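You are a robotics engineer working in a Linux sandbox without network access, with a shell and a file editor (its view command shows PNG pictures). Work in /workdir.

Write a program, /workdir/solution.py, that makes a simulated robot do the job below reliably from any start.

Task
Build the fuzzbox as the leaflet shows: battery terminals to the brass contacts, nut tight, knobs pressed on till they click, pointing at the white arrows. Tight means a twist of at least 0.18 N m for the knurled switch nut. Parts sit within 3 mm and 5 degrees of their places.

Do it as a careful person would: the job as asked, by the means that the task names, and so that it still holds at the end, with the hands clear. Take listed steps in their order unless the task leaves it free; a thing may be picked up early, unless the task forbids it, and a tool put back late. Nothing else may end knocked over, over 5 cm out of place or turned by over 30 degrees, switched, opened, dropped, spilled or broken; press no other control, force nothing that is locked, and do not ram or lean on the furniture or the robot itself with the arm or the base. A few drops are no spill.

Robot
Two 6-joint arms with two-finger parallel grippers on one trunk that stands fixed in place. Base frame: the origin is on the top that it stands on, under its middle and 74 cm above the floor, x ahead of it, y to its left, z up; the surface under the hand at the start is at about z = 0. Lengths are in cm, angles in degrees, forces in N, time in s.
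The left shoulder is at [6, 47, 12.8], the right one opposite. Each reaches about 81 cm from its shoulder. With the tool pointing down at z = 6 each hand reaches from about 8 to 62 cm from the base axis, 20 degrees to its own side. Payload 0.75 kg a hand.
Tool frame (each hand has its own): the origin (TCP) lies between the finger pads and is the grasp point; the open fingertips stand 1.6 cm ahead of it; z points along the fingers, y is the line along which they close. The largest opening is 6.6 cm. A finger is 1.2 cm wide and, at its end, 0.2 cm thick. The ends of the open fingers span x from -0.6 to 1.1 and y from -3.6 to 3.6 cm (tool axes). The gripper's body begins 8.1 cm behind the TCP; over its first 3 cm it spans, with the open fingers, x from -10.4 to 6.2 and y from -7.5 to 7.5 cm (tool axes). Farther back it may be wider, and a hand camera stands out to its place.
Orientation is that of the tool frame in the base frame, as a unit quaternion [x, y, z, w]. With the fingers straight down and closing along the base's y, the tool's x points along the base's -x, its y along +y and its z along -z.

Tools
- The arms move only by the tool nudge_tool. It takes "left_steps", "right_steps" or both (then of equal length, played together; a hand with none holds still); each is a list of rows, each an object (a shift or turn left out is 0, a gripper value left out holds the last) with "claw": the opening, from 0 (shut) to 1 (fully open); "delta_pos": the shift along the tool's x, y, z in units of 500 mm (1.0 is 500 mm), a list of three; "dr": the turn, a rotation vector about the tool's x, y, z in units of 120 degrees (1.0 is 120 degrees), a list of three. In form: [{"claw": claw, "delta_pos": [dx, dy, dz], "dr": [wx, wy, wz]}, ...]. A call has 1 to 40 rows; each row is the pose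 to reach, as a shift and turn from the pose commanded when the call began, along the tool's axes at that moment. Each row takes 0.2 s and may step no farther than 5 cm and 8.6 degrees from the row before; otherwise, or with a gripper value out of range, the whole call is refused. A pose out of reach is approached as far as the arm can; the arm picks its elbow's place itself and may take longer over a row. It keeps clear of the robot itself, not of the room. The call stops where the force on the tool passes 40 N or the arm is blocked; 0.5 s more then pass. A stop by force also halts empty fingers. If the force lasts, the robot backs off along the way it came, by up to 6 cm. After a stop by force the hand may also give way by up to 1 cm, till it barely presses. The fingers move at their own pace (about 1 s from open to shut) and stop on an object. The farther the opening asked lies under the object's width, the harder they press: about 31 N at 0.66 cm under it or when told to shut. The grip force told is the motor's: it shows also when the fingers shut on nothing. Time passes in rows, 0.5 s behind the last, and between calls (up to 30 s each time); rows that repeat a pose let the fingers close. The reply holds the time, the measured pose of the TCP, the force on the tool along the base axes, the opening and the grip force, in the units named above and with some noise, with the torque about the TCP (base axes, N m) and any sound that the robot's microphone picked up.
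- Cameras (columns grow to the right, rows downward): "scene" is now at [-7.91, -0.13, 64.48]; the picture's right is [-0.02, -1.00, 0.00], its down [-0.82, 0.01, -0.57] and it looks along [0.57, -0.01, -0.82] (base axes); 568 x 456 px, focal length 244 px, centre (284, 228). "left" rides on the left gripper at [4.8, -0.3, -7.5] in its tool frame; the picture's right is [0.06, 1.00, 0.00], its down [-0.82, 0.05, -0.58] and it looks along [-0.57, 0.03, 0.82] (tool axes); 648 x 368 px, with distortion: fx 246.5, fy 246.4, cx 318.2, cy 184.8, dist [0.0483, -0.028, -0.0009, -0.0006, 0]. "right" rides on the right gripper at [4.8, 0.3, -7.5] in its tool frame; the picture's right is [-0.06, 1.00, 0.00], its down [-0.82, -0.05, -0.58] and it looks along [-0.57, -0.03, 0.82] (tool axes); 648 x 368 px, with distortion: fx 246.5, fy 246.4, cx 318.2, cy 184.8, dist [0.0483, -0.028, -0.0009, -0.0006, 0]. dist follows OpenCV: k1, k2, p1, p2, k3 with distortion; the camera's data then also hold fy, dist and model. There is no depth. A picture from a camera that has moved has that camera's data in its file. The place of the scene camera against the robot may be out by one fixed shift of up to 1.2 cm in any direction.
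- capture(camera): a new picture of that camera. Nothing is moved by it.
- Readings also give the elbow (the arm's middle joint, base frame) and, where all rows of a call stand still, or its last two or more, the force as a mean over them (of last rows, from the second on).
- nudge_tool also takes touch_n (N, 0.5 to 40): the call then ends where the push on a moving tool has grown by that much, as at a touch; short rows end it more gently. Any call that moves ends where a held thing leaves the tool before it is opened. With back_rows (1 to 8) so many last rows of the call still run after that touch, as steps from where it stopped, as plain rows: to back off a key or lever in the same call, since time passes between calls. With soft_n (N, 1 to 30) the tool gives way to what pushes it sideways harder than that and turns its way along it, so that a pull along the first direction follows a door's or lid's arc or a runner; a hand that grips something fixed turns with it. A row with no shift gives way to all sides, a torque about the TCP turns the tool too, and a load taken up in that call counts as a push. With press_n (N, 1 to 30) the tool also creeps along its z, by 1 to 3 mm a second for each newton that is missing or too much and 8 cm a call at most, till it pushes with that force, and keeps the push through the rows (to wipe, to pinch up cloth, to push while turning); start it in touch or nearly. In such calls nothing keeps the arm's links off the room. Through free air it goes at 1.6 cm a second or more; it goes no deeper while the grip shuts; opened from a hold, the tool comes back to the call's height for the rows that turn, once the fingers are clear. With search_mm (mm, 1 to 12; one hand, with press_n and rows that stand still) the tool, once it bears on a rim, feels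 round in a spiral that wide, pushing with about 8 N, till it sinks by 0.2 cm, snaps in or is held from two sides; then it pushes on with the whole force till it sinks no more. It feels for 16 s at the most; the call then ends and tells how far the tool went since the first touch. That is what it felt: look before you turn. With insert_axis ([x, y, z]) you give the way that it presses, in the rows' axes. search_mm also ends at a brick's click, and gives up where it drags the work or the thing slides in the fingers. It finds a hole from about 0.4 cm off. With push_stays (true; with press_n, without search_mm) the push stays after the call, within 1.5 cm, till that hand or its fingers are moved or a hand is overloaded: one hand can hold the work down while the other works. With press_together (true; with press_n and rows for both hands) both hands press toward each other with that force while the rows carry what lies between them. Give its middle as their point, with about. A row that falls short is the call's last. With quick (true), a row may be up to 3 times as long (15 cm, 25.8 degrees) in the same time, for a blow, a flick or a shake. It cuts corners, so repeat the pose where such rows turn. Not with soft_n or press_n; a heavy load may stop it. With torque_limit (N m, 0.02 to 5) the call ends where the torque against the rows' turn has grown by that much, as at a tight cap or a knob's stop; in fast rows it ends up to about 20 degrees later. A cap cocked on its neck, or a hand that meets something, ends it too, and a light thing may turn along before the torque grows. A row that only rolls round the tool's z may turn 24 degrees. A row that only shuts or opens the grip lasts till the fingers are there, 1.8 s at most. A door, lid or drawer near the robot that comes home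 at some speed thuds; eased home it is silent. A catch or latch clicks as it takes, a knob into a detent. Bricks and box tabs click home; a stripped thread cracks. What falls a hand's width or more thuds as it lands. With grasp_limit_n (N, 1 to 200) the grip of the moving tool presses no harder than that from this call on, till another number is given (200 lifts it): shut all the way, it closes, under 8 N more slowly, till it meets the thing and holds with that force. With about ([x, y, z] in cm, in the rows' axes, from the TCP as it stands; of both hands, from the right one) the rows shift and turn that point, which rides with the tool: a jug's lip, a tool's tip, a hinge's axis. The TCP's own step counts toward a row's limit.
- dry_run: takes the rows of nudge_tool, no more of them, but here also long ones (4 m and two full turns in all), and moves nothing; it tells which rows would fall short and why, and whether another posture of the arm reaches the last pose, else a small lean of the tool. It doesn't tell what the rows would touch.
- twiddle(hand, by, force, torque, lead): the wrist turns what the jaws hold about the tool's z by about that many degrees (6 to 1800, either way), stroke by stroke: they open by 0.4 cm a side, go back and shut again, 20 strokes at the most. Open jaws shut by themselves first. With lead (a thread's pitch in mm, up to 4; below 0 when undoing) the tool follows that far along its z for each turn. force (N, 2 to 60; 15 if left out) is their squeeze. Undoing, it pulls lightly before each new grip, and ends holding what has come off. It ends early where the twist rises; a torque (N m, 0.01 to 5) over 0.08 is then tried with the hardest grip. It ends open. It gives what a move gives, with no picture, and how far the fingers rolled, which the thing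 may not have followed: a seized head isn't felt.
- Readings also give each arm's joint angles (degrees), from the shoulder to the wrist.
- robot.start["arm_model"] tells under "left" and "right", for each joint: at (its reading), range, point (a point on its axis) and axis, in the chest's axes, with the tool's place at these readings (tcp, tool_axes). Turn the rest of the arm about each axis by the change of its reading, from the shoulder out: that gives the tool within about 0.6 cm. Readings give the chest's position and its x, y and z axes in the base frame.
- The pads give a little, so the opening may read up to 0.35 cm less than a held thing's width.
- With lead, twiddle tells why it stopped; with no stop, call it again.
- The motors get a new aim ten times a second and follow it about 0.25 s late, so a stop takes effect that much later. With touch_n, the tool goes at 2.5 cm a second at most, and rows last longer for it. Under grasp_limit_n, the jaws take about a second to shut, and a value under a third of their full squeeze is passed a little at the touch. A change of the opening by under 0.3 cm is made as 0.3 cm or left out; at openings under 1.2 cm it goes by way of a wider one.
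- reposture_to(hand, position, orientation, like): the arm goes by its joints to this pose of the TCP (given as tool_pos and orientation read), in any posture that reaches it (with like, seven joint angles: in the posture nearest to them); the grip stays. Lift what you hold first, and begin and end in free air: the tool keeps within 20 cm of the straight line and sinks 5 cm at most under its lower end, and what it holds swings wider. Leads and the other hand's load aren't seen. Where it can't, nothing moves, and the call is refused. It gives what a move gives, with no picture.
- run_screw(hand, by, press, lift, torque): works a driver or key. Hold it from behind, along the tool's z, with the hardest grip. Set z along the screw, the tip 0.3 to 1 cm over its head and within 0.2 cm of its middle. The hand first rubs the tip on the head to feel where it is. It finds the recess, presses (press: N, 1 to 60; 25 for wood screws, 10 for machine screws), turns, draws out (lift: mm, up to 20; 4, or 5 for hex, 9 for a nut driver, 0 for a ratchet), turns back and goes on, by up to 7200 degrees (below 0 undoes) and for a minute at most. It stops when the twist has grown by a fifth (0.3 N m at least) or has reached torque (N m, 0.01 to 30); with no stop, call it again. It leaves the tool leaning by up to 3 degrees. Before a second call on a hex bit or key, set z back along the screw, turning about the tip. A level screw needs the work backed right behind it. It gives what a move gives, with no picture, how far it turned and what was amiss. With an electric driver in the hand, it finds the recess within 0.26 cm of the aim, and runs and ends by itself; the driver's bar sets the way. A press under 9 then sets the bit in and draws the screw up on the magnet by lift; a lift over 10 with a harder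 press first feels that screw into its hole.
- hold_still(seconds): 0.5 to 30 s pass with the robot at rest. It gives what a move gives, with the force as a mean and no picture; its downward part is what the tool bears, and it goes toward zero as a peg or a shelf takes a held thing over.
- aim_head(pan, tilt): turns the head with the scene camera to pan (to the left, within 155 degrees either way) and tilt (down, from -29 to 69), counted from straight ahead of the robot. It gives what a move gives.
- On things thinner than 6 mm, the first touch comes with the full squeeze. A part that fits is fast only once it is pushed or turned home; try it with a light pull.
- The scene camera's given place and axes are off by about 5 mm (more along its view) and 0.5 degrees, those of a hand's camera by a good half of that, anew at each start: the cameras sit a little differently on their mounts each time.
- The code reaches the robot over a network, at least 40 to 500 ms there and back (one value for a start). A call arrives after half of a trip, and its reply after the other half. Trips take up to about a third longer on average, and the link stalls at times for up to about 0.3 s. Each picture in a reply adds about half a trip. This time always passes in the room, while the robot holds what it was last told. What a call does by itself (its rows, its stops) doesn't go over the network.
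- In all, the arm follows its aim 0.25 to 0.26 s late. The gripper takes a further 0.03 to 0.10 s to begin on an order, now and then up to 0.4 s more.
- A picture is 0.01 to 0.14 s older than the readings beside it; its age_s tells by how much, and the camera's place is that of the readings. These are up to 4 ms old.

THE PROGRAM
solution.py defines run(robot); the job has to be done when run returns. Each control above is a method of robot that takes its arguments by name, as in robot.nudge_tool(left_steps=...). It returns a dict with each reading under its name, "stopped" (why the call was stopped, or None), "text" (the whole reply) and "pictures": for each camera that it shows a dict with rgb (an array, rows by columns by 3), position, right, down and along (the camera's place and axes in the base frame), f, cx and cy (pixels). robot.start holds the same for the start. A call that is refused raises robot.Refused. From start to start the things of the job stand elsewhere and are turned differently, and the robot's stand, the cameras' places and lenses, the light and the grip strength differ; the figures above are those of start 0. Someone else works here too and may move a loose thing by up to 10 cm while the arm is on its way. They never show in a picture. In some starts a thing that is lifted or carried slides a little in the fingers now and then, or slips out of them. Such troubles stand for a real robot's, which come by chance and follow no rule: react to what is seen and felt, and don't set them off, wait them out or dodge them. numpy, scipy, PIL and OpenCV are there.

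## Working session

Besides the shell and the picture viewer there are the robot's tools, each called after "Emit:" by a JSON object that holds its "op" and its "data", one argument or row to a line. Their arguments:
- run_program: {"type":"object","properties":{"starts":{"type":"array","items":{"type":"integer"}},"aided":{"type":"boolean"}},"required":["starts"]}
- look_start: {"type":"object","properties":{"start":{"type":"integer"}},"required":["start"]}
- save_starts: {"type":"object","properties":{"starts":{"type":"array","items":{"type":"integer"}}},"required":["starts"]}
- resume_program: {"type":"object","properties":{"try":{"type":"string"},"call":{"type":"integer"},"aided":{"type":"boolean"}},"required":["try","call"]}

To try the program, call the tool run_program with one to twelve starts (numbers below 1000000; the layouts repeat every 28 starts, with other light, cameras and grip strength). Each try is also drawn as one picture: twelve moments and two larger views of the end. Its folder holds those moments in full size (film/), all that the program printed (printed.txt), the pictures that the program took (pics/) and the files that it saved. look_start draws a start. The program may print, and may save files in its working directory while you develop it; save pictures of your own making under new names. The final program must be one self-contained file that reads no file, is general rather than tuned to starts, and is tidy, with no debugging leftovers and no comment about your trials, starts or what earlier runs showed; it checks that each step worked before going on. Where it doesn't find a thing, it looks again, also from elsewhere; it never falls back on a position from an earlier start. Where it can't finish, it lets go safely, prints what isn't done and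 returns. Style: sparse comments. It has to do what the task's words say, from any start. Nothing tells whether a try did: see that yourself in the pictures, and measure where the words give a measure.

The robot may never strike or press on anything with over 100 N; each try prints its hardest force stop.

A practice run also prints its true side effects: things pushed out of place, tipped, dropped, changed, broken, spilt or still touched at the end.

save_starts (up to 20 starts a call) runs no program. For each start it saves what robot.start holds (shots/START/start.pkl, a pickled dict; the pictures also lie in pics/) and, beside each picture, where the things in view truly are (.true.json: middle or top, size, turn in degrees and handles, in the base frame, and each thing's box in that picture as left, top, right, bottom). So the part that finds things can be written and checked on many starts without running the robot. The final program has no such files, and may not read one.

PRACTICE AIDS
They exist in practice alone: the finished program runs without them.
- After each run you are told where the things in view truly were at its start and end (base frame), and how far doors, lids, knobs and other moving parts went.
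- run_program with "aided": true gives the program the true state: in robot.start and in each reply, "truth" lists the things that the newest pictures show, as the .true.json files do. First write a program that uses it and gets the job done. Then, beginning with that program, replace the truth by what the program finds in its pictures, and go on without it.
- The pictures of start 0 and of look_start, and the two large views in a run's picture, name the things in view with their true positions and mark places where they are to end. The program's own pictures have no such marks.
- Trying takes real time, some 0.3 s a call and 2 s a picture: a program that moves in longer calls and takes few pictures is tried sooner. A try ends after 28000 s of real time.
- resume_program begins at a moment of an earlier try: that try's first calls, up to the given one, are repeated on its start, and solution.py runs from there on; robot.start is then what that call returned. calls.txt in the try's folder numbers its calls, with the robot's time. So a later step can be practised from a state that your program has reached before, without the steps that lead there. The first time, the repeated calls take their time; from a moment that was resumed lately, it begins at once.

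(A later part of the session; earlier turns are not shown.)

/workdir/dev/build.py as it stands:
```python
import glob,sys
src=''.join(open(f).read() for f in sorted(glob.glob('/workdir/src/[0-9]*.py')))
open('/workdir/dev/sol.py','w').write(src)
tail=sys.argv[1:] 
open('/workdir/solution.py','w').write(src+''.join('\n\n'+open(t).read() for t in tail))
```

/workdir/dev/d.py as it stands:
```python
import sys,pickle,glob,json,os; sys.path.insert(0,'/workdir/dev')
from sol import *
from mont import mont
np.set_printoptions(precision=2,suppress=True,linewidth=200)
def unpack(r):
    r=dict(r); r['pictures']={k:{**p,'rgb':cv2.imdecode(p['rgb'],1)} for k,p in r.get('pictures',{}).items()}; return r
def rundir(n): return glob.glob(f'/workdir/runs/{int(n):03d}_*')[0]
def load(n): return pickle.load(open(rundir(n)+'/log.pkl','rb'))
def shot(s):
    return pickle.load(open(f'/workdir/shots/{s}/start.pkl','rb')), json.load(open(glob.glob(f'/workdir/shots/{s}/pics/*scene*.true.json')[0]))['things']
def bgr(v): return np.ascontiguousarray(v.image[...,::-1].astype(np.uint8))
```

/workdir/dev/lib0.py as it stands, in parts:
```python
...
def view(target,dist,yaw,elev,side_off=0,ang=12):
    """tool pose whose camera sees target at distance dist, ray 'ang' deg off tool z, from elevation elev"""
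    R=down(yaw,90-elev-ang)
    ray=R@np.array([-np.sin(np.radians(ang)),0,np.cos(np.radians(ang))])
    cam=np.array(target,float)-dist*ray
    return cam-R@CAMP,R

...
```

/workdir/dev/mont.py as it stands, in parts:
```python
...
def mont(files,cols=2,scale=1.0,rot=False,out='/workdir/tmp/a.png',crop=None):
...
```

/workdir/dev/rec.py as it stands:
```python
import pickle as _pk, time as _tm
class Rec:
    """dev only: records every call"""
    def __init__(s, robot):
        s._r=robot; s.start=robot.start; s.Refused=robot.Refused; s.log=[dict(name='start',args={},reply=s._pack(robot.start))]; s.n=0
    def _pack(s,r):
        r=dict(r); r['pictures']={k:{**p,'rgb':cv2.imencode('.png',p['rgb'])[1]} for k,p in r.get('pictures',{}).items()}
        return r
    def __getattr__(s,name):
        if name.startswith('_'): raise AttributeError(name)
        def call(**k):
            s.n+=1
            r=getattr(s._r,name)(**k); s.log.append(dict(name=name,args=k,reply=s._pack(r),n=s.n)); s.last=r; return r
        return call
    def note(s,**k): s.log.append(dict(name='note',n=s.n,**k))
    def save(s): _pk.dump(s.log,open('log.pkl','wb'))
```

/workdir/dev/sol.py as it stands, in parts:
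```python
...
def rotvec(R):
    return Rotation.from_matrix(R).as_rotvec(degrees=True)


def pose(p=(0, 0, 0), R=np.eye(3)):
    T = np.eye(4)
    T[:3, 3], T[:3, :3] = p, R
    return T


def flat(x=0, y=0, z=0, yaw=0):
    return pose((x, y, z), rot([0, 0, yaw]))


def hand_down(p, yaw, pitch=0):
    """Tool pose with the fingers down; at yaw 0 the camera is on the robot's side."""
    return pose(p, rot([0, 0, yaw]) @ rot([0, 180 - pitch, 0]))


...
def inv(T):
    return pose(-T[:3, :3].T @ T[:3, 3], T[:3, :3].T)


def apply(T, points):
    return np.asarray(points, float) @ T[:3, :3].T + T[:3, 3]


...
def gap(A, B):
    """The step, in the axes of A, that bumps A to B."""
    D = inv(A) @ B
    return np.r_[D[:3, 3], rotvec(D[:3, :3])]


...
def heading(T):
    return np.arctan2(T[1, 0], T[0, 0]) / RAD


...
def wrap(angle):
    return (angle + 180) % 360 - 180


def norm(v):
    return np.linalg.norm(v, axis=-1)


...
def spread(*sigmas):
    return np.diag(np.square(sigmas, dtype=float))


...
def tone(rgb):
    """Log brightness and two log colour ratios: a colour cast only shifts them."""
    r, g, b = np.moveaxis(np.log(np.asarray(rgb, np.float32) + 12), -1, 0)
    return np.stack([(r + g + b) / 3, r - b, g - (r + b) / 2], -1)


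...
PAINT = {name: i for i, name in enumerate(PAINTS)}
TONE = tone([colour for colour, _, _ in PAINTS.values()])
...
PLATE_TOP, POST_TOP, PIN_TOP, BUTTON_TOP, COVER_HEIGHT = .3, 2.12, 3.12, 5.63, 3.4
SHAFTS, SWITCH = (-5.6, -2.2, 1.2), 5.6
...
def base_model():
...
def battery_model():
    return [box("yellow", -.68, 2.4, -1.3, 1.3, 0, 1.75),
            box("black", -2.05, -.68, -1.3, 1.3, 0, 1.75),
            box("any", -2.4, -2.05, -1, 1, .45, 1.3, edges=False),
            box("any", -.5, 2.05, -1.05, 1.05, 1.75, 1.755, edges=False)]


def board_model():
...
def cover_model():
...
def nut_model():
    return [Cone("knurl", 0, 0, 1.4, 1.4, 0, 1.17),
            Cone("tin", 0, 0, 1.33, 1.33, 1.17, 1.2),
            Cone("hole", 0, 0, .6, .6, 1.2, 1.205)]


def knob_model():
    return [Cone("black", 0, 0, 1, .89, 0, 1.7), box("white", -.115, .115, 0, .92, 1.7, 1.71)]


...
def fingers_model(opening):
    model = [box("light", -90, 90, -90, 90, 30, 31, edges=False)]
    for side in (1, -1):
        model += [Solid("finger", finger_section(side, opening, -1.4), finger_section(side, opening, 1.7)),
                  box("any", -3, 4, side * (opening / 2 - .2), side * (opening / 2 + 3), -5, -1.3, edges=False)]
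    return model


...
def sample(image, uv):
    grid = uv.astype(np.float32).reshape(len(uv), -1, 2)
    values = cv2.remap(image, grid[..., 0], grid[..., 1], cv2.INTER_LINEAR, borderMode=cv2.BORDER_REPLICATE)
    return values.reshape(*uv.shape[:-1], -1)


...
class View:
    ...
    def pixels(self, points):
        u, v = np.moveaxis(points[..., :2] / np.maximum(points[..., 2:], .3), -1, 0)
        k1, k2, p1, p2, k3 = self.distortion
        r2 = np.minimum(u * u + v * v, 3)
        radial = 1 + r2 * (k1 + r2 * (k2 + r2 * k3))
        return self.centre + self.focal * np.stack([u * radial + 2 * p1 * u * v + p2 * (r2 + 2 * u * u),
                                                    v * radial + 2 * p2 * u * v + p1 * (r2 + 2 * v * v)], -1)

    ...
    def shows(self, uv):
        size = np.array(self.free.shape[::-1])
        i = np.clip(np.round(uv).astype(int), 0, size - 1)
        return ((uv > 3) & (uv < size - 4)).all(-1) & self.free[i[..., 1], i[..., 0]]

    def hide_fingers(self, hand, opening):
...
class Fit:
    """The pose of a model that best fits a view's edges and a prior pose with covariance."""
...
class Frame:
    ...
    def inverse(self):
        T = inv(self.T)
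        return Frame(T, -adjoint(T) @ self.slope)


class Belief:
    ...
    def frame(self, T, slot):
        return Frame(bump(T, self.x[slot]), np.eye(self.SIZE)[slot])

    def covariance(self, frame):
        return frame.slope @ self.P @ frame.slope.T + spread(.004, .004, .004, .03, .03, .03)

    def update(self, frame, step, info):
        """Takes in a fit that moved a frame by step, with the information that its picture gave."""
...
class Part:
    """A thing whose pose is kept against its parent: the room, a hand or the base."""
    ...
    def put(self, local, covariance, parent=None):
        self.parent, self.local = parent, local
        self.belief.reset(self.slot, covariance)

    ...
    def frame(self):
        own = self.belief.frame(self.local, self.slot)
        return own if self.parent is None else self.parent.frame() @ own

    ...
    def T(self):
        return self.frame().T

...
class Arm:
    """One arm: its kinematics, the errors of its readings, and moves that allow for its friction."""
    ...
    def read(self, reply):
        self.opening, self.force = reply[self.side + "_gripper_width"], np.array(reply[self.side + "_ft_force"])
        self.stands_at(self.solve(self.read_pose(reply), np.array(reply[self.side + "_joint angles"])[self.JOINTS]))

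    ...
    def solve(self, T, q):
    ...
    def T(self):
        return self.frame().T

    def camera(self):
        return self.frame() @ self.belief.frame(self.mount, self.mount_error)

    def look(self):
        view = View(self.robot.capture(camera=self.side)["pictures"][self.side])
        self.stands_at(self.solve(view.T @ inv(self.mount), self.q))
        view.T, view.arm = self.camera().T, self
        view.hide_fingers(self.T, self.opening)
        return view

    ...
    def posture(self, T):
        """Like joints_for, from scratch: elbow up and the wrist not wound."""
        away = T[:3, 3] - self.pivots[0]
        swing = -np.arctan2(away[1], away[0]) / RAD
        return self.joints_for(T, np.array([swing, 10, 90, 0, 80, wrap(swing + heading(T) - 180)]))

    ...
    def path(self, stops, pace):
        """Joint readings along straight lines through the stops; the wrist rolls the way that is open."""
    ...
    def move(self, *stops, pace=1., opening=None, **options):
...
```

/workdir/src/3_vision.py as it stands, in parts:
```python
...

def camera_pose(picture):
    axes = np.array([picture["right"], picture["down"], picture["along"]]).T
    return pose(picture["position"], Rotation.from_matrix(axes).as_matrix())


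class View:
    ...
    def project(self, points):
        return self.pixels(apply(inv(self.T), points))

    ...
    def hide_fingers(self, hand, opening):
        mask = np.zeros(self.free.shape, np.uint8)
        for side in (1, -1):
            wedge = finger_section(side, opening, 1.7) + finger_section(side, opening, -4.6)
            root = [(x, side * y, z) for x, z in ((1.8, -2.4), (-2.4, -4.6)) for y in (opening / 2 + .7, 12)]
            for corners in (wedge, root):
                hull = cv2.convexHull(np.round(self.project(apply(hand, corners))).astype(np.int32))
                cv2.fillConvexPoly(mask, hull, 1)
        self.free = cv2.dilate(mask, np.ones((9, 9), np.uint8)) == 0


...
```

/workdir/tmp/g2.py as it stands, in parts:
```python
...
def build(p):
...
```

View /workdir/tmp/a.png

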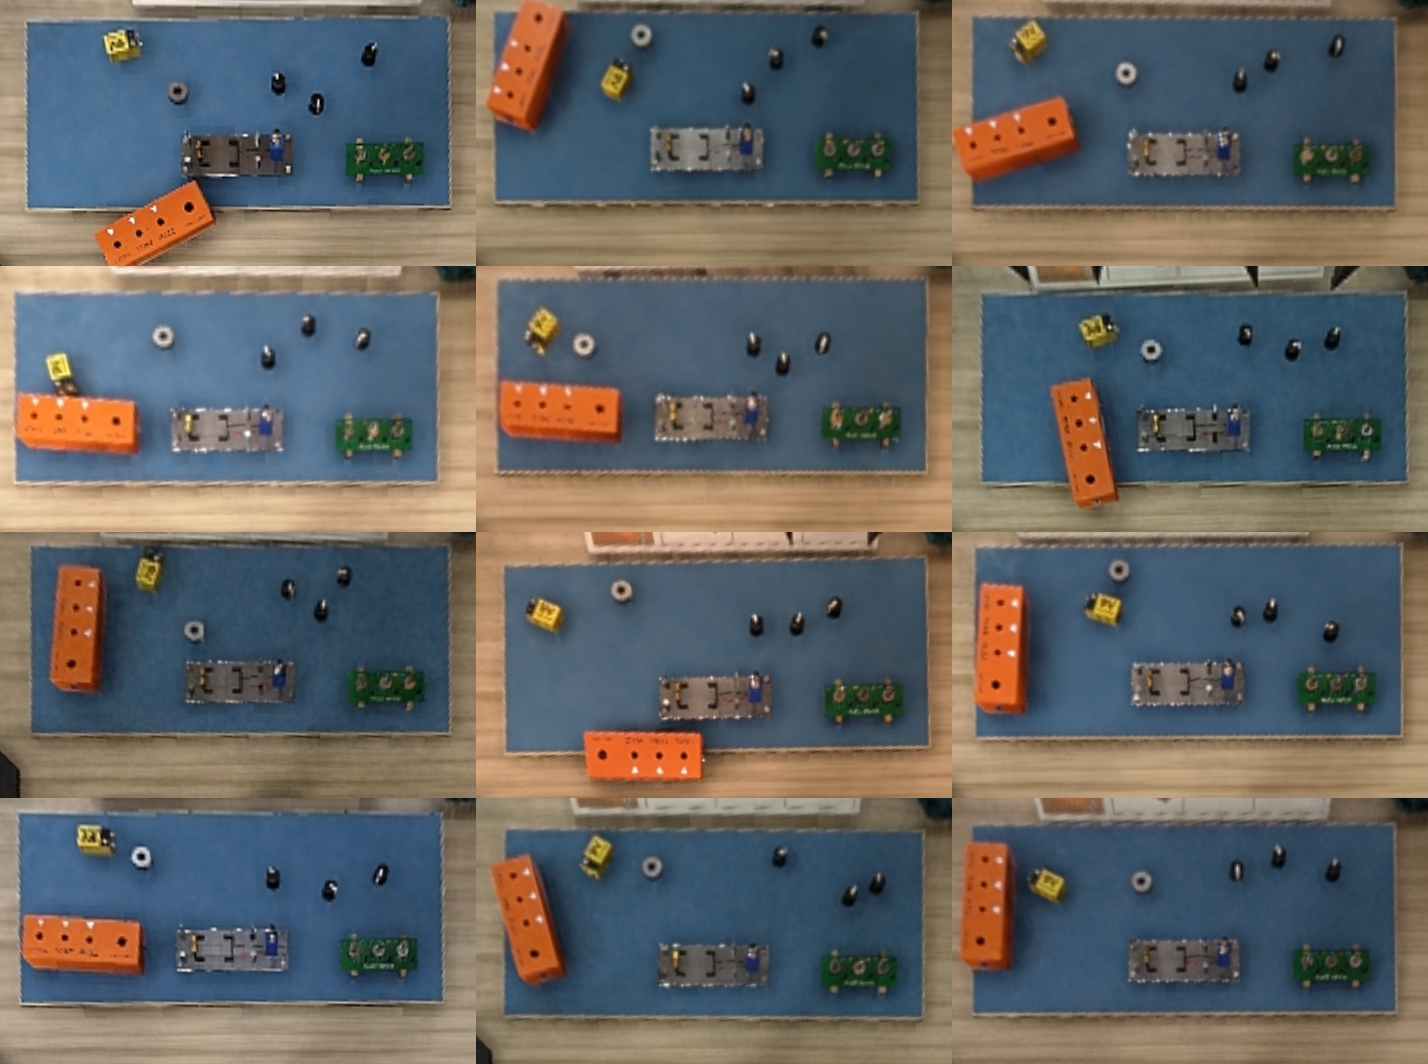

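```bash
cd /workdir && cat > src/3b_plan.py <<'E'
class Plan:
    """A view laid out as seen from above, in which things are told apart by colour and size."""

    CELL, CORNER, SHAPE = .2, np.array([2., -46.]), (300, 480)

    def __init__(self, view, level):
        cells = np.moveaxis(np.indices(self.SHAPE), 0, -1)
        points = np.dstack([self.CORNER + self.CELL * cells, np.full(self.SHAPE, level)])
        seen = apply(inv(view.T), points)
        uv = view.pixels(seen)
        self.shown = view.shows(uv) & (seen[..., 2] > .5 * norm(seen))
        tones = tone(cv2.GaussianBlur(sample(view.image, uv), (0, 0), .6))
        bluish = self.shown & (tones[..., 1] < -.2) & (tones[..., 2] < .2) & (tones[..., 0] > 3.8)
        if bluish.sum() > 500:
            tones += TONE[PAINT["mat"]] - np.median(tones[bluish], 0)
        self.light, self.warm, self.green = np.moveaxis(tones, -1, 0)
        matted = self.shown & (abs(self.warm - TONE[PAINT["mat"], 1]) < .24) & (abs(self.green - .05) < .14)
        self.mat = np.zeros(self.SHAPE, np.uint8)
        pieces = [piece for piece in self.pieces(matted, 5) if len(piece) > 1000]
        if pieces:
            cv2.fillConvexPoly(self.mat, cv2.convexHull(np.vstack(pieces)[:, ::-1].astype(np.int32)), 1)
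        around = cv2.medianBlur(np.clip(40 * self.light, 0, 255).astype(np.uint8), 41) / 40
        self.dark = (self.light < around - .4) & (self.warm > -.4)
        self.odd = (cv2.erode(self.mat, np.ones((5, 5), np.uint8)) > 0) & (~matted | self.dark)

    @staticmethod
    def pieces(mask, least_width=2, join=1):
        mask = cv2.morphologyEx(mask.astype(np.uint8), cv2.MORPH_CLOSE, np.ones((join, join), np.uint8))
        count, labels = cv2.connectedComponents(cv2.morphologyEx(mask, cv2.MORPH_OPEN, np.ones((least_width,) * 2)))
        return [np.argwhere(labels == i) for i in range(1, count)]

    def spots(self, name, far_edge=np.inf):
        """Middle and long direction of each patch that may be the named thing, likeliest first."""
        colours = {"cover": (self.warm > .9) & (self.green < .27),
                   "battery": (self.warm > .6) & (self.green > .33),
                   "circuit board": (self.warm < .3) & (self.green > .35)}
        mask = colours.get(name)
        if mask is None:
            coloured = sum(colours.values()).astype(np.uint8)
            coloured = cv2.morphologyEx(coloured, cv2.MORPH_OPEN, np.ones((6, 6), np.uint8))
            mask = (self.odd | self.dark & (name == "knob")) & (cv2.dilate(coloured, np.ones((7, 7), np.uint8)) == 0)
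        area, spots = {"base": 100, "cover": 110, "circuit board": 45, "battery": 10, "nut": 7, "knob": 5}[name], []
        for cells in self.pieces(mask & self.shown, 3, 3 if area < 20 else 5):
            xy = self.CORNER + self.CELL * cells
            middle, (width, length), angle = cv2.minAreaRect(xy.astype(np.float32))
            misfit = abs(np.log(len(cells) * self.CELL ** 2 / area))
            if name in ("nut", "knob"):
                at = tuple(cells.T)
                misfit += abs(np.log((length + .2) / (width + .2))) / 2 + 2 * (np.median(self.warm[at]) > .35)
                misfit += 2 * ((self.dark[at].mean() > .35) != (name == "knob"))
            if misfit < 1.3 and middle[0] < far_edge:
                spots.append((misfit, np.array(middle), angle + 90 * (length > width)))
        return [spot[1:] for spot in sorted(spots, key=lambda spot: spot[0])]

    def far_edge(self):
        return self.CORNER[0] + self.CELL * np.flatnonzero(self.mat.sum(1) > 50).max(initial=0)


E
python3 dev/build.py; cat > tmp/s2.py <<'E'
import sys,time; sys.path.insert(0,'dev')
from d import *
key={'base':'pedal base','cover':'cover','circuit board':'circuit','battery':'battery','nut':'nut','knob':'knob'}
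for s in range(28):
    st,th=shot(s); v=View(st['pictures']['scene']); t0=time.time(); p=Plan(v,2.2); far=p.far_edge(); out=f'{s} far {far:.1f}'
    for k,n in key.items():
        sp=p.spots(k,far); tr=[t for t in th if n in t['name']]
        if k=='base': off=sp[0][0]-tr[0]['centre'][:2] if sp else 0; out+=f' off {off}'
        e=[min([norm(x[0]-off-t['centre'][:2]) for x in sp[:len(tr)]],default=99) for t in tr]
        out+=f' | {k[:3]} {len(sp)}/{len(tr)} {max(e,default=0):.1f}'
        if k in('base','cover','circuit board','battery') and sp and tr: out+=f' {wrap(2*(sp[0][1]-tr[0]["yaw"]))/2:.0f}°'
    print(out)
print(time.time()-t0)
E
python3 tmp/s2.py
```

```text
0 far 47.0 off [0.16 0.11] | bas 1/1 0.0 2° | cov 1/1 0.7 2° | cir 1/1 0.5 0° | bat 1/1 0.8 -15° | nut 1/1 0.3 | kno 3/3 0.4
1 far 47.6 off [0.45 1.33] | bas 1/1 0.0 6° | cov 1/1 1.0 2° | cir 1/1 0.9 2° | bat 1/1 1.0 -2° | nut 3/1 35.2 | kno 3/3 1.5
2 far 47.4 off [1. 1.] | bas 1/1 0.0 0° | cov 1/1 1.0 1° | cir 1/1 0.2 0° | bat 1/1 0.7 -12° | nut 5/1 37.2 | kno 8/3 6.5
3 far 45.0 off [-1.4  0.7] | bas 1/1 0.0 0° | cov 1/1 0.6 1° | cir 1/1 0.1 0° | bat 1/1 1.0 5° | nut 3/1 0.1 | kno 5/3 6.9
4 far 47.4 off [ 0.77 -1.  ] | bas 1/1 0.0 1° | cov 1/1 1.2 1° | cir 1/1 0.3 0° | bat 0/1 99.0 | nut 4/1 33.0 | kno 5/3 6.7
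5 far 46.8 off [0.42 0.88] | bas 1/1 0.0 1° | cov 1/1 0.9 -1° | cir 1/1 0.1 0° | bat 1/1 1.0 66° | nut 3/1 26.9 | kno 3/3 0.4
6 far 45.6 off [-1.1  1.6] | bas 1/1 0.0 0° | cov 1/1 1.4 0° | cir 1/1 0.2 0° | bat 1/1 1.7 -15° | nut 4/1 0.4 | kno 7/3 8.5
7 far 47.4 off [ 0.68 -0.39] | bas 1/1 0.0 1° | cov 1/1 0.8 1° | cir 1/1 0.2 0° | bat 0/1 99.0 | nut 3/1 36.2 | kno 6/3 7.0
8 far 46.0 off [-0.72  0.01] | bas 1/1 0.0 2° | cov 1/1 0.7 4° | cir 1/1 0.2 0° | bat 0/1 99.0 | nut 5/1 0.1 | kno 7/3 10.2
9 far 47.4 off [0.7 0.5] | bas 1/1 0.0 0° | cov 1/1 1.0 1° | cir 1/1 0.3 0° | bat 1/1 1.1 81° | nut 5/1 44.2 | kno 3/3 6.0
10 far 46.8 off [ 0.3 -0.6] | bas 1/1 0.0 0° | cov 1/1 0.9 0° | cir 1/1 0.1 -1° | bat 1/1 0.6 -3° | nut 6/1 33.6 | kno 3/3 10.4
11 far 46.2 off [-0.09  0.51] | bas 1/1 0.0 1° | cov 1/1 0.6 1° | cir 1/1 0.4 0° | bat 1/1 0.9 64° | nut 3/1 0.1 | kno 5/3 0.4
12 far 45.4 off [-1.11 -0.49] | bas 1/1 0.0 2° | cov 1/1 0.9 3° | cir 1/1 0.2 0° | bat 0/1 99.0 | nut 4/1 0.3 | kno 5/3 0.6
13 far 42.4 off [ 1.  -0.3] | bas 1/1 0.0 0° | cov 1/1 0.7 2° | cir 1/1 0.5 0° | bat 1/1 1.0 17° | nut 4/1 0.2 | kno 6/3 0.4
14 far 44.6 off [-1.54 -0.69] | bas 1/1 0.0 2° | cov 1/1 0.9 1° | cir 1/1 0.4 0° | bat 1/1 1.1 78° | nut 4/1 36.1 | kno 5/3 0.4
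15 far 47.8 off [ 0.69 -0.39] | bas 1/1 0.0 2° | cov 1/1 1.7 3° | cir 1/1 0.4 0° | bat 0/1 99.0 | nut 5/1 36.9 | kno 5/3 0.7
16 far 45.4 off [-1.96 -0.2 ] | bas 1/1 0.0 3° | cov 1/1 1.0 2° | cir 1/1 1.2 0° | bat 1/1 0.7 8° | nut 3/1 40.6 | kno 5/3 5.7
17 far 41.8 off [-0.3 -1. ] | bas 1/1 0.0 0° | cov 1/1 0.8 2° | cir 1/1 0.6 1° | bat 1/1 0.5 30° | nut 1/1 0.3 | kno 4/3 0.7
18 far 41.8 off [-0.31  0.31] | bas 1/1 0.0 1° | cov 1/1 1.3 0° | cir 1/1 0.2 0° | bat 1/1 0.6 -1° | nut 3/1 26.9 | kno 5/3 5.5
19 far 47.4 off [0.67 0.41] | bas 1/1 0.0 2° | cov 1/1 1.2 4° | cir 1/1 0.4 0° | bat 1/1 0.8 2° | nut 6/1 37.9 | kno 6/3 4.5
20 far 45.6 off [-0.6  0.2] | bas 1/1 0.0 0° | cov 1/1 0.8 -1° | cir 1/1 0.2 0° | bat 0/1 99.0 | nut 3/1 38.6 | kno 3/3 0.4
21 far 47.2 off [0.7 0.9] | bas 1/1 0.0 0° | cov 1/1 0.9 1° | cir 1/1 0.3 0° | bat 0/1 99.0 | nut 3/1 0.4 | kno 5/3 8.2
22 far 45.6 off [-0.9  -0.48] | bas 1/1 0.0 2° | cov 1/1 0.5 3° | cir 1/1 0.5 0° | bat 0/1 99.0 | nut 4/1 0.1 | kno 5/3 8.0
23 far 46.2 off [-0.67 -0.62] | bas 1/1 0.0 1° | cov 1/1 0.7 0° | cir 1/1 0.4 0° | bat 0/1 99.0 | nut 4/1 0.3 | kno 8/3 15.7
24 far 39.8 off [-1.6  0.1] | bas 1/1 0.0 0° | cov 1/1 1.0 1° | cir 1/1 0.4 0° | bat 1/1 1.2 28° | nut 2/1 0.2 | kno 5/3 4.5
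25 far 47.2 off [0.43 0.01] | bas 1/1 0.0 2° | cov 1/1 0.9 2° | cir 1/1 0.4 0° | bat 1/1 1.4 -11° | nut 3/1 0.3 | kno 4/3 0.5
26 far 42.0 off [ 0.2 -0.5] | bas 1/1 0.0 0° | cov 1/1 1.1 0° | cir 1/1 0.2 0° | bat 1/1 1.6 77° | nut 2/1 0.4 | kno 5/3 0.7
27 far 45.6 off [-0.92  0.9 ] | bas 1/1 0.0 1° | cov 1/1 1.2 4° | cir 1/1 0.3 0° | bat 1/1 0.9 3° | nut 6/1 0.3 | kno 6/3 14.0
0.04404425621032715
```

```bash
cd /workdir && python3 - <<'E'
s=open('src/3b_plan.py').read()
a=s.index('    def spots('); b=s.index('    def far_edge')
s=s[:a]+'''    def patches(self, name):
        coloured = {"cover": (self.warm > .9) & (self.green < .27),
                    "battery": (self.warm > .4) & (self.green > .28),
                    "circuit board": (self.warm < .3) & (self.green > .35)}
        if name in coloured:
            return self.pieces(coloured[name] & self.shown, 3, 7)
        taken = np.zeros(self.SHAPE, np.uint8)
        for other in coloured:
            for cells in self.patches(other):
                if len(cells) > 100:
                    fill_hull(taken, cells[:, ::-1])
        mask = self.odd | self.dark & (name == "knob")
        return self.pieces(mask & self.shown & (cv2.dilate(taken, np.ones((7, 7), np.uint8)) == 0), 4, 5)

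    def spots(self, name, far_edge=np.inf):
        """Middle and long direction of each patch that may be the named thing, likeliest first."""
        area, spots = {"base": 100, "cover": 110, "circuit board": 45, "battery": 10, "nut": 7.5, "knob": 5}[name], []
        for cells in self.patches(name):
            xy = self.CORNER + self.CELL * cells
            middle, (width, length), angle = cv2.minAreaRect(xy.astype(np.float32))
            misfit = abs(np.log(len(cells) * self.CELL ** 2 / area))
            if name in ("nut", "knob"):
                at = tuple(cells.T)
                misfit += abs(np.log((length + .2) / (width + .2))) / 2 + 2 * (np.median(self.warm[at]) > .35)
                misfit += 2 * ((self.dark[at].mean() > .35) != (name == "knob"))
            if misfit < 1.3 and middle[0] < far_edge:
                spots.append((misfit, np.array(middle), angle + 90 * (length > width)))
        return [spot[1:] for spot in sorted(spots, key=lambda spot: spot[0])]

'''+s[b:]
s=s.replace("cv2.fillConvexPoly(self.mat, cv2.convexHull(np.vstack(pieces)[:, ::-1].astype(np.int32)), 1)","fill_hull(self.mat, np.vstack(pieces)[:, ::-1])")
open('src/3b_plan.py','w').write(s)
s=open('src/3_vision.py').read()
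s=s.replace('''                hull = cv2.convexHull(np.round(self.project(apply(hand, corners))).astype(np.int32))
                cv2.fillConvexPoly(mask, hull, 1)
''','''                fill_hull(mask, self.project(apply(hand, corners)))
''').replace('''def camera_pose''','''def fill_hull(mask, uv):
    cv2.fillConvexPoly(mask, cv2.convexHull(np.round(uv).astype(np.int32)), 1)


def camera_pose''')
open('src/3_vision.py','w').write(s)
E
python3 dev/build.py; python3 tmp/s2.py | cut -d'|' -f1,5-; cat > tmp/s3.py <<'E'
import sys,time; sys.path.insert(0,'dev')
from d import *
ims=[]
for s in map(int,sys.argv[1:]):
    st,th=shot(s); v=View(st['pictures']['scene']); p=Plan(v,2.2)
    im=np.dstack([p.odd*255,p.dark*255,p.mat*100]).astype(np.uint8)
    for k,c in (('nut',(0,0,255)),('knob',(0,255,255))):
        for xy,_ in p.spots(k,p.far_edge()): cv2.circle(im,tuple(((xy-p.CORNER)/p.CELL)[::-1].astype(int)),10,c)
    ims.append(im[::-1,::-1].copy())
mont(ims,3)
E
python3 tmp/s3.py 2 6 23
```

```text
0 far 47.0 off [0.3  0.31] | bat 1/1 0.4 89° | nut 2/1 0.2 | kno 3/3 0.5
1 far 47.6 off [0.88 1.31] | bat 1/1 0.9 1° | nut 2/1 0.6 | kno 2/3 4.8
2 far 47.4 off [1.2 1.3] | bat 1/1 0.7 0° | nut 3/1 0.3 | kno 2/3 13.3
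3 far 45.0 off [-1.3  0.9] | bat 1/1 0.6 5° | nut 2/1 0.1 | kno 5/3 6.9
4 far 47.4 off [ 0.97 -0.8 ] | bat 1/1 0.9 -3° | nut 2/1 0.4 | kno 4/3 6.7
5 far 46.8 off [0.65 1.08] | bat 1/1 0.7 6° | nut 4/1 0.2 | kno 1/3 14.7
6 far 45.6 off [-0.9  1.8] | bat 1/1 1.1 -15° | nut 2/1 0.4 | kno 5/3 8.5
7 far 47.4 off [ 0.88 -0.19] | bat 1/1 0.6 -89° | nut 3/1 0.4 | kno 3/3 14.2
8 far 46.0 off [-0.61  0.21] | bat 1/1 1.0 -34° | nut 1/1 0.2 | kno 4/3 0.4
9 far 47.4 off [0.8 0.7] | bat 1/1 0.7 -9° | nut 2/1 0.6 | kno 4/3 9.6
10 far 46.8 off [ 0.5 -0.4] | bat 1/1 0.8 24° | nut 2/1 0.3 | kno 3/3 10.4
11 far 46.2 off [0.2 0.7] | bat 1/1 1.2 64° | nut 2/1 0.1 | kno 4/3 0.3
12 far 45.4 off [-0.91 -0.29] | bat 1/1 0.4 -4° | nut 1/1 0.3 | kno 5/3 7.3
13 far 42.4 off [ 1.2 -0.1] | bat 1/1 0.8 -1° | nut 2/1 0.2 | kno 3/3 5.9
14 far 44.6 off [-1.2 -0.5] | bat 1/1 1.1 -12° | nut 1/1 0.0 | kno 3/3 0.4
15 far 47.8 off [ 0.89 -0.19] | bat 1/1 1.6 -65° | nut 2/1 0.6 | kno 3/3 0.7
16 far 45.4 off [-1.76  0.05] | bat 1/1 0.7 8° | nut 2/1 0.6 | kno 2/3 5.6
17 far 41.8 off [-0.11 -0.83] | bat 1/1 0.9 -1° | nut 1/1 0.3 | kno 3/3 0.7
18 far 41.8 off [-0.2  0.5] | bat 1/1 0.4 1° | nut 2/1 0.6 | kno 2/3 5.1
19 far 47.4 off [0.87 0.61] | bat 1/1 0.6 18° | nut 1/1 0.3 | kno 3/3 0.6
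20 far 45.6 off [-0.4  0.4] | bat 1/1 1.2 68° | nut 3/1 0.1 | kno 1/3 12.4
21 far 47.2 off [0.9 1.1] | bat 1/1 0.7 3° | nut 3/1 0.4 | kno 2/3 7.7
22 far 45.6 off [-0.74 -0.29] | bat 1/1 1.0 -72° | nut 3/1 0.1 | kno 5/3 8.0
23 far 46.2 off [-0.47 -0.42] | bat 1/1 0.5 81° | nut 1/1 0.3 | kno 4/3 5.3
24 far 39.8 off [-1.4  0.3] | bat 1/1 1.1 28° | nut 1/1 0.3 | kno 5/3 11.4
25 far 47.2 off [0.63 0.21] | bat 1/1 0.8 -11° | nut 2/1 0.3 | kno 2/3 5.4
26 far 42.0 off [ 0.4 -0.3] | bat 1/1 1.2 -13° | nut 3/1 0.4 | kno 2/3 5.0
27 far 45.6 off [-0.72  1.1 ] | bat 1/1 1.0 3° | nut 3/1 0.3 | kno 2/3 6.5
0.045610666275024414
```

View /workdir/tmp/a.png

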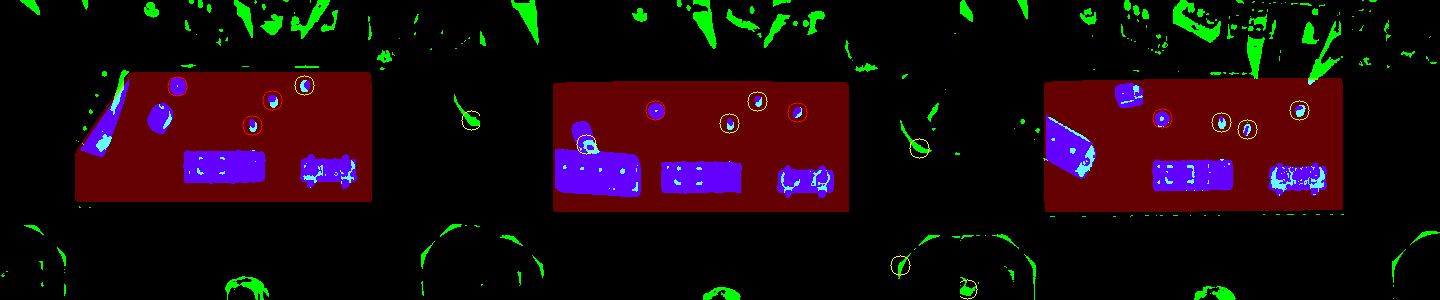

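```bash
cd /workdir && python3 - <<'E'
s=open('src/3b_plan.py').read()
s=s.replace("""        self.dark = (self.light < around - .4) & (self.warm > -.4)
""","""        self.light = self.light - around
        self.dark = (self.light < -.4) & (self.warm > -.45)
""")
open('src/3b_plan.py','w').write(s)
E
python3 dev/build.py; cat > tmp/s4.py <<'E'
import sys,time; sys.path.insert(0,'dev')
from d import *
F={'nut':[],'knob':[]}
for s in range(28):
    st,th=shot(s); v=View(st['pictures']['scene']); p=Plan(v,2.2); off=p.spots('base')[0][0]-[t for t in th if 'pedal base' in t['name']][0]['centre'][:2]
    for k in F:
        for t in th:
            if k not in t['name']: continue
            c=min(p.patches(k),key=lambda c:norm(p.CORNER+p.CELL*c.mean(0)-off-t['centre'][:2])); at=tuple(c.T)
            _,(w,l),_=cv2.minAreaRect((c*.2).astype(np.float32))
            F[k].append((norm(p.CORNER+p.CELL*c.mean(0)-off-t['centre'][:2]),len(c)*.04,abs(np.log((l+.2)/(w+.2))),p.light[at].mean(),np.percentile(p.light[at],20),np.median(p.warm[at]),p.dark[at].mean()))
for k in F: print(k,'dist area aspect meanL L20 warm dark\n',np.percentile(F[k],[0,5,50,95,100],axis=0))
E
python3 tmp/s4.py
```

```text
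nut dist area aspect meanL L20 warm dark
 [[ 0.09  7.28  0.   -0.09 -0.19 -0.15  0.  ]
 [ 0.09  7.39  0.    0.11 -0.07 -0.12  0.  ]
 [ 0.29  8.48  0.06  0.24  0.03 -0.06  0.05]
 [ 0.55  9.72  0.12  0.43  0.11 -0.04  0.1 ]
 [ 0.6   9.96  0.17  0.54  0.14 -0.03  0.13]]
knob dist area aspect meanL L20 warm dark
 [[ 0.05  2.56  0.   -0.92 -1.41 -0.24  0.16]
 [ 0.12  2.85  0.1  -0.69 -1.21 -0.21  0.28]
 [ 0.43  3.58  0.37 -0.41 -0.85 -0.14  0.46]
 [ 0.99  4.51  0.56 -0.16 -0.58 -0.09  0.65]
 [ 1.3   4.76  0.69 -0.07 -0.34 -0.07  0.66]]
```

```bash
cd /workdir && python3 - <<'E'
s=open('src/3b_plan.py').read()
a=s.index('        area, spots = '); b=s.index('            if misfit < 1.3')
s=s[:a]+'''        area, spots = {"base": 100, "cover": 110, "circuit board": 45, "battery": 10, "nut": 8, "knob": 4}[name], []
        for cells in self.patches(name):
            xy = self.CORNER + self.CELL * cells
            middle, (width, length), angle = cv2.minAreaRect(xy.astype(np.float32))
            misfit = abs(np.log(len(cells) * self.CELL ** 2 / area))
            if name in ("nut", "knob"):
                at = tuple(cells.T)
                misfit += max(0, abs(np.log((length + .2) / (width + .2))) - .4) + .6 * (1 - self.mat[at].mean())
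                misfit += 2 * (np.median(self.warm[at]) > .3)
                misfit += .8 * ((np.percentile(self.light[at], 20) < -.27) != (name == "knob"))
'''+s[b:]
open('src/3b_plan.py','w').write(s)
E
cat > src/6_job.py <<'E'
# ---------------------------------------------------------------- the job

MAT_Z = 1.1


class Job:
    def __init__(self, robot):
        self.robot, self.belief = robot, Belief()
        self.arms = self.left, self.right = Arm(robot, "left", self.belief), Arm(robot, "right", self.belief)
        self.base = Part(self.belief, "base", base_model(), (16, 5.8, BUTTON_TOP))
        self.battery = Part(self.belief, "battery", battery_model(), (4.8, 2.6, 1.75))
        self.board = Part(self.belief, "circuit board", board_model(), (11, 4.4, 2.9))
        self.cover = Part(self.belief, "cover", cover_model(), (16, 5.8, COVER_HEIGHT))
        self.nut = Part(self.belief, "nut", nut_model(), (2.8, 2.8, 1.2))
        self.knobs = [Part(self.belief, "knob", knob_model(), (2, 2, 1.7)) for _ in SHAFTS]
        self.parts = [self.base, self.battery, self.board, self.cover, self.nut, *self.knobs]
        self.scene_error = np.zeros(2)

    def fit(self, view, part, turns=None):
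        view.T = view.arm.camera().T
        seen = view.arm.camera().inverse() @ part.frame()
        others = [(other.model, other.T) for other in self.parts if other is not part and other.local is not None]
        return Fit(view, part.model, part.T, self.belief.covariance(seen), others, turns)

    def accept(self, view, part, fit):
        self.belief.update(view.arm.camera().inverse() @ part.frame(), gap(part.T, fit.T), fit.info)

    def track(self, view, part, least=20, share=.55):
        fit = self.fit(view, part)
        good = fit.count >= least and fit.share >= share and fit.surprise < 7
        self.debug(view, part, fit, good)
        if good:
            self.accept(view, part, fit)
        return good

    def debug(self, view, part, fit, good):
        pass

    def see_fingers(self, view):
        arm = view.arm
        hand = self.belief.frame(arm.mount, arm.mount_error).inverse()
        view.T, view.free[:] = arm.camera().T, True
        fit = Fit(view, fingers_model(arm.opening), arm.T, self.belief.covariance(hand), turns=[0])
        print("fingers", arm.side, fit.count, round(fit.share, 2), gap(arm.T, fit.T).round(2))
        if fit.count > 20 and fit.share > .7:
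            self.belief.update(hand, gap(arm.T, fit.T), fit.info)
        view.T = arm.camera().T
        view.hide_fingers(arm.T, arm.opening)

    def park(self, arm):
        side = 1 if arm is self.left else -1
        arm.move(hand_down((27, 35 * side, 20), -30 * side), opening=6.6, pace=1.2)

    def survey(self):
        self.robot.aim_head(pan=3, tilt=57)
        return Plan(View(self.robot.capture(camera="scene")["pictures"]["scene"]), MAT_Z + 1.1)

    def find_base(self):
        plan = self.survey()
        self.far_edge = plan.far_edge()
        xy, yaw = plan.spots("base", self.far_edge)[0]
        yaw = -90 + wrap(2 * (yaw + 90)) / 2
        self.base.put(flat(*xy, MAT_Z, yaw), spread(1.3, 1.3, .15, .1, .1, 3))
        return xy

    def calibrate(self, arm):
        side = 1 if arm is self.left else -1
        for yaw, pitch, height in ((0, 0, 15), (-75, 0, 11), (60, 0, 11), (0, 20, 11), (0, -15, 9)):
            aim = hand_down(apply(self.base.T, (0, 0, 1)), side * yaw, pitch)
            arm.move(aim @ pose((-1.5, 0, -height)))
            view = arm.look()
            self.see_fingers(view)
            self.track(view, self.base, 60)


E
cat > dev/hooks.py <<'E'
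np.set_printoptions(precision=2,suppress=True,linewidth=200)
def _debug(self, view, part, fit, good):
    rb=self.robot
    print(f"  [{rb.n}] {view.arm.side} {part.name} {'ok ' if good else 'BAD'} n={fit.count}/{fit.expected} share={fit.share:.2f} surprise={fit.surprise:.1f} step={gap(part.T,fit.T)}")
    uv=view.project(apply(fit.T,fit.edges.points)) if hasattr(fit,'edges') else np.zeros((0,2))
    rb.note(kind='fit',part=part.name,side=view.arm.side,good=good,uv=uv.astype(np.float32),found=getattr(fit,'found',[]),rel=inv(view.T)@fit.T,prior=inv(view.T)@part.T,info=fit.info,q=view.arm.q,way=view.arm.way,cam=view.T,hand=view.arm.T,opening=view.arm.opening,parent=getattr(part.parent,'side',getattr(part.parent,'name',None)))
Job.debug=_debug
_move=Arm.move
def _mv(self,*stops,**k):
    q0,way0=self.q,self.way; r=_move(self,*stops,**k)
    e=self.T[:3,3]-stops[-1][:3,3]; a=rotvec(self.T[:3,:3]@stops[-1][:3,:3].T)
    print(f"[{self.robot.n}] t={r['clock']:.1f} {self.side} to {stops[-1][:3,3]} yaw {wrap(heading(stops[-1])-180):.0f} err {e} {a} f {self.force} w {self.opening} {r['stopped'] or ''}")
    self.robot.note(kind='move',side=self.side,q0=q0,q=self.q,way0=way0,way=self.way,aim=self.solve(self.sent,self.q),goal=self.posture(stops[-1]),err=np.r_[e,a],clock=r['clock'],force=self.force,trim=self.trim.copy())
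    return r
Arm.move=_mv
E
cat > dev/x1.py <<'E'
def run(robot):
    robot=Rec(robot); rng=np.random.default_rng(1)
    try:
        j=Job(robot)
        for a in j.arms: j.park(a)
        print(j.find_base())
        for a in j.arms:
            j.calibrate(a); print('base',j.base.T[:3,3],heading(j.base.T),'offsets',j.belief.x[a.offsets],j.belief.x[a.flex]*10)
            for i in range(10):
                p=apply(j.base.T,(rng.uniform(-5,5),1,9)); yaw=rng.choice([0,0,-90,90])
                a.move(hand_down(p+[0,0,3],yaw))
                for dz in (1.5,.7,.3,.3,.3):
                    if dz>.5 or i%2: p=p+np.r_[rng.normal(0,.08,2),0]
                    a.move(hand_down(p+[0,0,dz],yaw))
                    if dz==.7: j.track(a.look(),j.base)
                a.move(hand_down(p+[0,0,-.7],yaw)); j.track(a.look(),j.base)
            j.park(a)
    finally: robot.save()
E
python3 dev/build.py dev/rec.py dev/hooks.py dev/x1.py; python3 tmp/s2.py | cut -d'|' -f5- | awk '{print}' | tr '\n' ';' | cut -c1-1500; python3 - <<'E'
import sys; sys.path.insert(0,'/workdir/dev')
from d import *
st,_=shot(4)
class R: start=st
j=Job(R)
for a,side in ((j.left,1),(j.right,-1)):
    print(a.q,a.posture(a.T),a.posture(hand_down((27,35*side,20),-30*side)),len(a.path([hand_down((27,35*side,20),-30*side)],1)))
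    for z in (6,10,14,18,22): print(z,[a.posture(hand_down((27.5,y,z),0)) is not None for y in (-4,0,4,8,12)], a.posture(hand_down((27.5,4,z),0)))
E
```

```text
 bat 1/1 0.4 89° | nut 1/1 0.2 | kno 4/3 0.5; bat 1/1 0.9 1° | nut 1/1 0.6 | kno 3/3 1.0; bat 1/1 0.7 0° | nut 1/1 0.3 | kno 5/3 0.6; bat 1/1 0.6 5° | nut 2/1 0.1 | kno 4/3 0.3; bat 1/1 0.9 -3° | nut 1/1 0.4 | kno 5/3 0.5; bat 1/1 0.7 6° | nut 2/1 0.2 | kno 3/3 0.4; bat 1/1 1.1 -15° | nut 1/1 0.4 | kno 4/3 0.5; bat 1/1 0.6 -89° | nut 2/1 0.4 | kno 6/3 0.5; bat 1/1 1.0 -34° | nut 1/1 0.2 | kno 3/3 0.5; bat 1/1 0.6 -9° | nut 2/1 0.5 | kno 3/3 0.6; bat 1/1 0.8 24° | nut 1/1 0.3 | kno 4/3 0.2; bat 1/1 1.2 64° | nut 1/1 0.1 | kno 4/3 0.3; bat 1/1 0.4 -4° | nut 1/1 0.3 | kno 4/3 0.5; bat 1/1 0.8 -1° | nut 1/1 0.2 | kno 3/3 0.4; bat 1/1 1.1 -12° | nut 1/1 0.2 | kno 3/3 0.4; bat 1/1 1.5 -65° | nut 2/1 0.6 | kno 4/3 0.5; bat 1/1 0.7 8° | nut 1/1 0.6 | kno 3/3 1.4; bat 1/1 0.9 -1° | nut 1/1 0.3 | kno 4/3 0.7; bat 1/1 0.4 1° | nut 1/1 0.5 | kno 4/3 0.7; bat 1/1 0.6 18° | nut 1/1 0.2 | kno 3/3 0.6; bat 1/1 1.2 68° | nut 1/1 0.1 | kno 3/3 0.3; bat 1/1 0.7 3° | nut 1/1 0.3 | kno 4/3 0.5; bat 1/1 1.0 -72° | nut 2/1 0.1 | kno 6/3 0.7; bat 1/1 0.5 81° | nut 1/1 0.3 | kno 5/3 0.5; bat 1/1 1.1 28° | nut 1/1 0.3 | kno 5/3 0.4; bat 1/1 0.8 -11° | nut 1/1 0.3 | kno 3/3 0.5; bat 1/1 1.2 -13° | nut 2/1 0.3 | kno 4/3 0.6; bat 1/1 1.0 3° | nut 2/1 0.3 | kno 3/3 0.5;0.05767416954040527;
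[ 48.97  -1.37  74.26  -0.01 107.71  48.8 ] [ 48.97  -1.37  74.26  -0.01 107.71  48.8 ] [ 29.75 -21.87 117.38  -0.    84.54  -0.3 ] 8
6 [True, True, True, True, True] [63.42 29.2  80.47  0.04 70.35 63.36]
10 [True, True, True, True, True] [63.42 26.9  76.36  0.04 76.77 63.36]
14 [True, True, True, True, True] [63.42 25.46 70.95  0.04 83.62 63.37]
18 [False, True, True, True, True] [63.42 25.04 63.97  0.04 91.01 63.37]
22 [False, True, True, True, True] [63.42 25.93 54.85  0.04 99.24 63.38]
[ 55.82  42.17  25.38  -0.07 113.24  55.63] [ 55.82  42.17  25.38  -0.07 113.24  55.63] [ 29.7  -21.89 117.39  -0.    84.54  -0.35] 14
6 [True, True, True, True, False] [67.12 45.48 51.44  0.04 83.1  67.06]
10 [True, True, True, False, False] [67.12 44.74 45.15  0.04 90.13 67.07]
14 [True, True, True, False, False] [67.12 45.94 35.25  0.04 98.82 67.08]
18 [True, True, False, False, False] None
22 [True, True, False, False, False] None
```

```bash
cd /workdir && python3 - <<'E'
s=open('src/6_job.py').read()
a=s.index('    def calibrate')
s=s[:a]+'''    def calibrate(self, arm):
        side = -1 if arm is self.left else 1
        for yaw, pitch, distance in ((30, 20, 14), (0, 5, 10), (-50, -15, 9), (70, 25, 10), (110, 10, 9)):
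            aim = hand_down(apply(self.base.T, (side, 0, 1)), side * yaw, pitch) @ pose((-1, 0, -distance))
            if arm.posture(aim) is not None:
                arm.move(aim)
                view = arm.look()
                self.see_fingers(view)
                self.track(view, self.base, 60)


'''
open('src/6_job.py','w').write(s)
s=open('dev/x1.py').read()
s=s.replace("p=apply(j.base.T,(rng.uniform(-5,5),1,9)); yaw=rng.choice([0,0,-90,90])","p=apply(j.base.T,(rng.uniform(-5,5) if a is j.left else rng.uniform(1,6),1,8.5)); yaw=rng.choice([0,0,-90,90])")
open('dev/x1.py','w').write(s)
E
python3 dev/build.py dev/rec.py dev/hooks.py dev/x1.py
python3 - <<'E'
import sys; sys.path.insert(0,'/workdir/dev')
from d import *
st,_=shot(4)
class R: start=st
j=Job(R); B=flat(27.5,4,1.1,-90)
for a,side in ((j.left,-1),(j.right,1)):
    for yaw, pitch, distance in ((30, 20, 14), (0, 5, 10), (-50, -15, 9), (70, 25, 10), (110, 10, 9)):
        T=hand_down(apply(B, (side, 0, 1)), side * yaw, pitch) @ pose((-1, 0, -distance)); print(T[:3,3],a.posture(T))
K=[]
for s in range(28):
    _,th=shot(s); K+=[(t['name'][-6:],*t['centre'][:2]) for t in th if 'knob' in t['name'] or 'nut' in t['name'] or 'batt' in t['name'] or 'cover' in t['name']]
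for n in set(k[0] for k in K):
    P=np.array([k[1:] for k in K if k[0]==n]); d=norm(P-[6,-47 if 'knob' in n else 47]); print(n,np.sort(d)[[0,len(d)//2,-8,-4,-2,-1]])
E
```

```text
[24.17  6.92 15.6 ] [ 71.5    7.08  97.32 -14.95  61.23  47.02]
[27.62  5.   12.15] [64.65 22.78 78.96 -4.61 76.18 65.62]
[29.62  7.52 10.53] [52.81 20.26 87.31 15.65 69.74 97.66]
[26.36  8.12 11.59] [ 60.54   4.53 110.17   6.09  40.81 -13.25]
[27.7   5.54 11.14] [ 59.09  19.66  86.26   8.32  67.97 -53.67]
[24.17  1.08 15.6 ] [ 74.64  21.63  76.25 -14.95  68.31  48.45]
[27.62  3.   12.15] [68.29 39.89 50.01 -4.61 88.27 68.31]
[29.62  0.48 10.53] [ 58.21  33.56  65.42  14.68  76.66 105.3 ]
[26.36 -0.12 11.59] [65.81 16.93 92.67  2.48 45.52 -5.59]
[27.7   2.46 11.14] None
l knob [39.25 50.35 55.85 55.89 58.06 58.08]
 cover [27.74 32.26 34.3  35.36 36.05 37.3 ]
ch nut [40.26 47.53 49.25 49.99 50.49 50.56]
attery [34.98 42.36 44.29 46.29 48.32 48.57]
```

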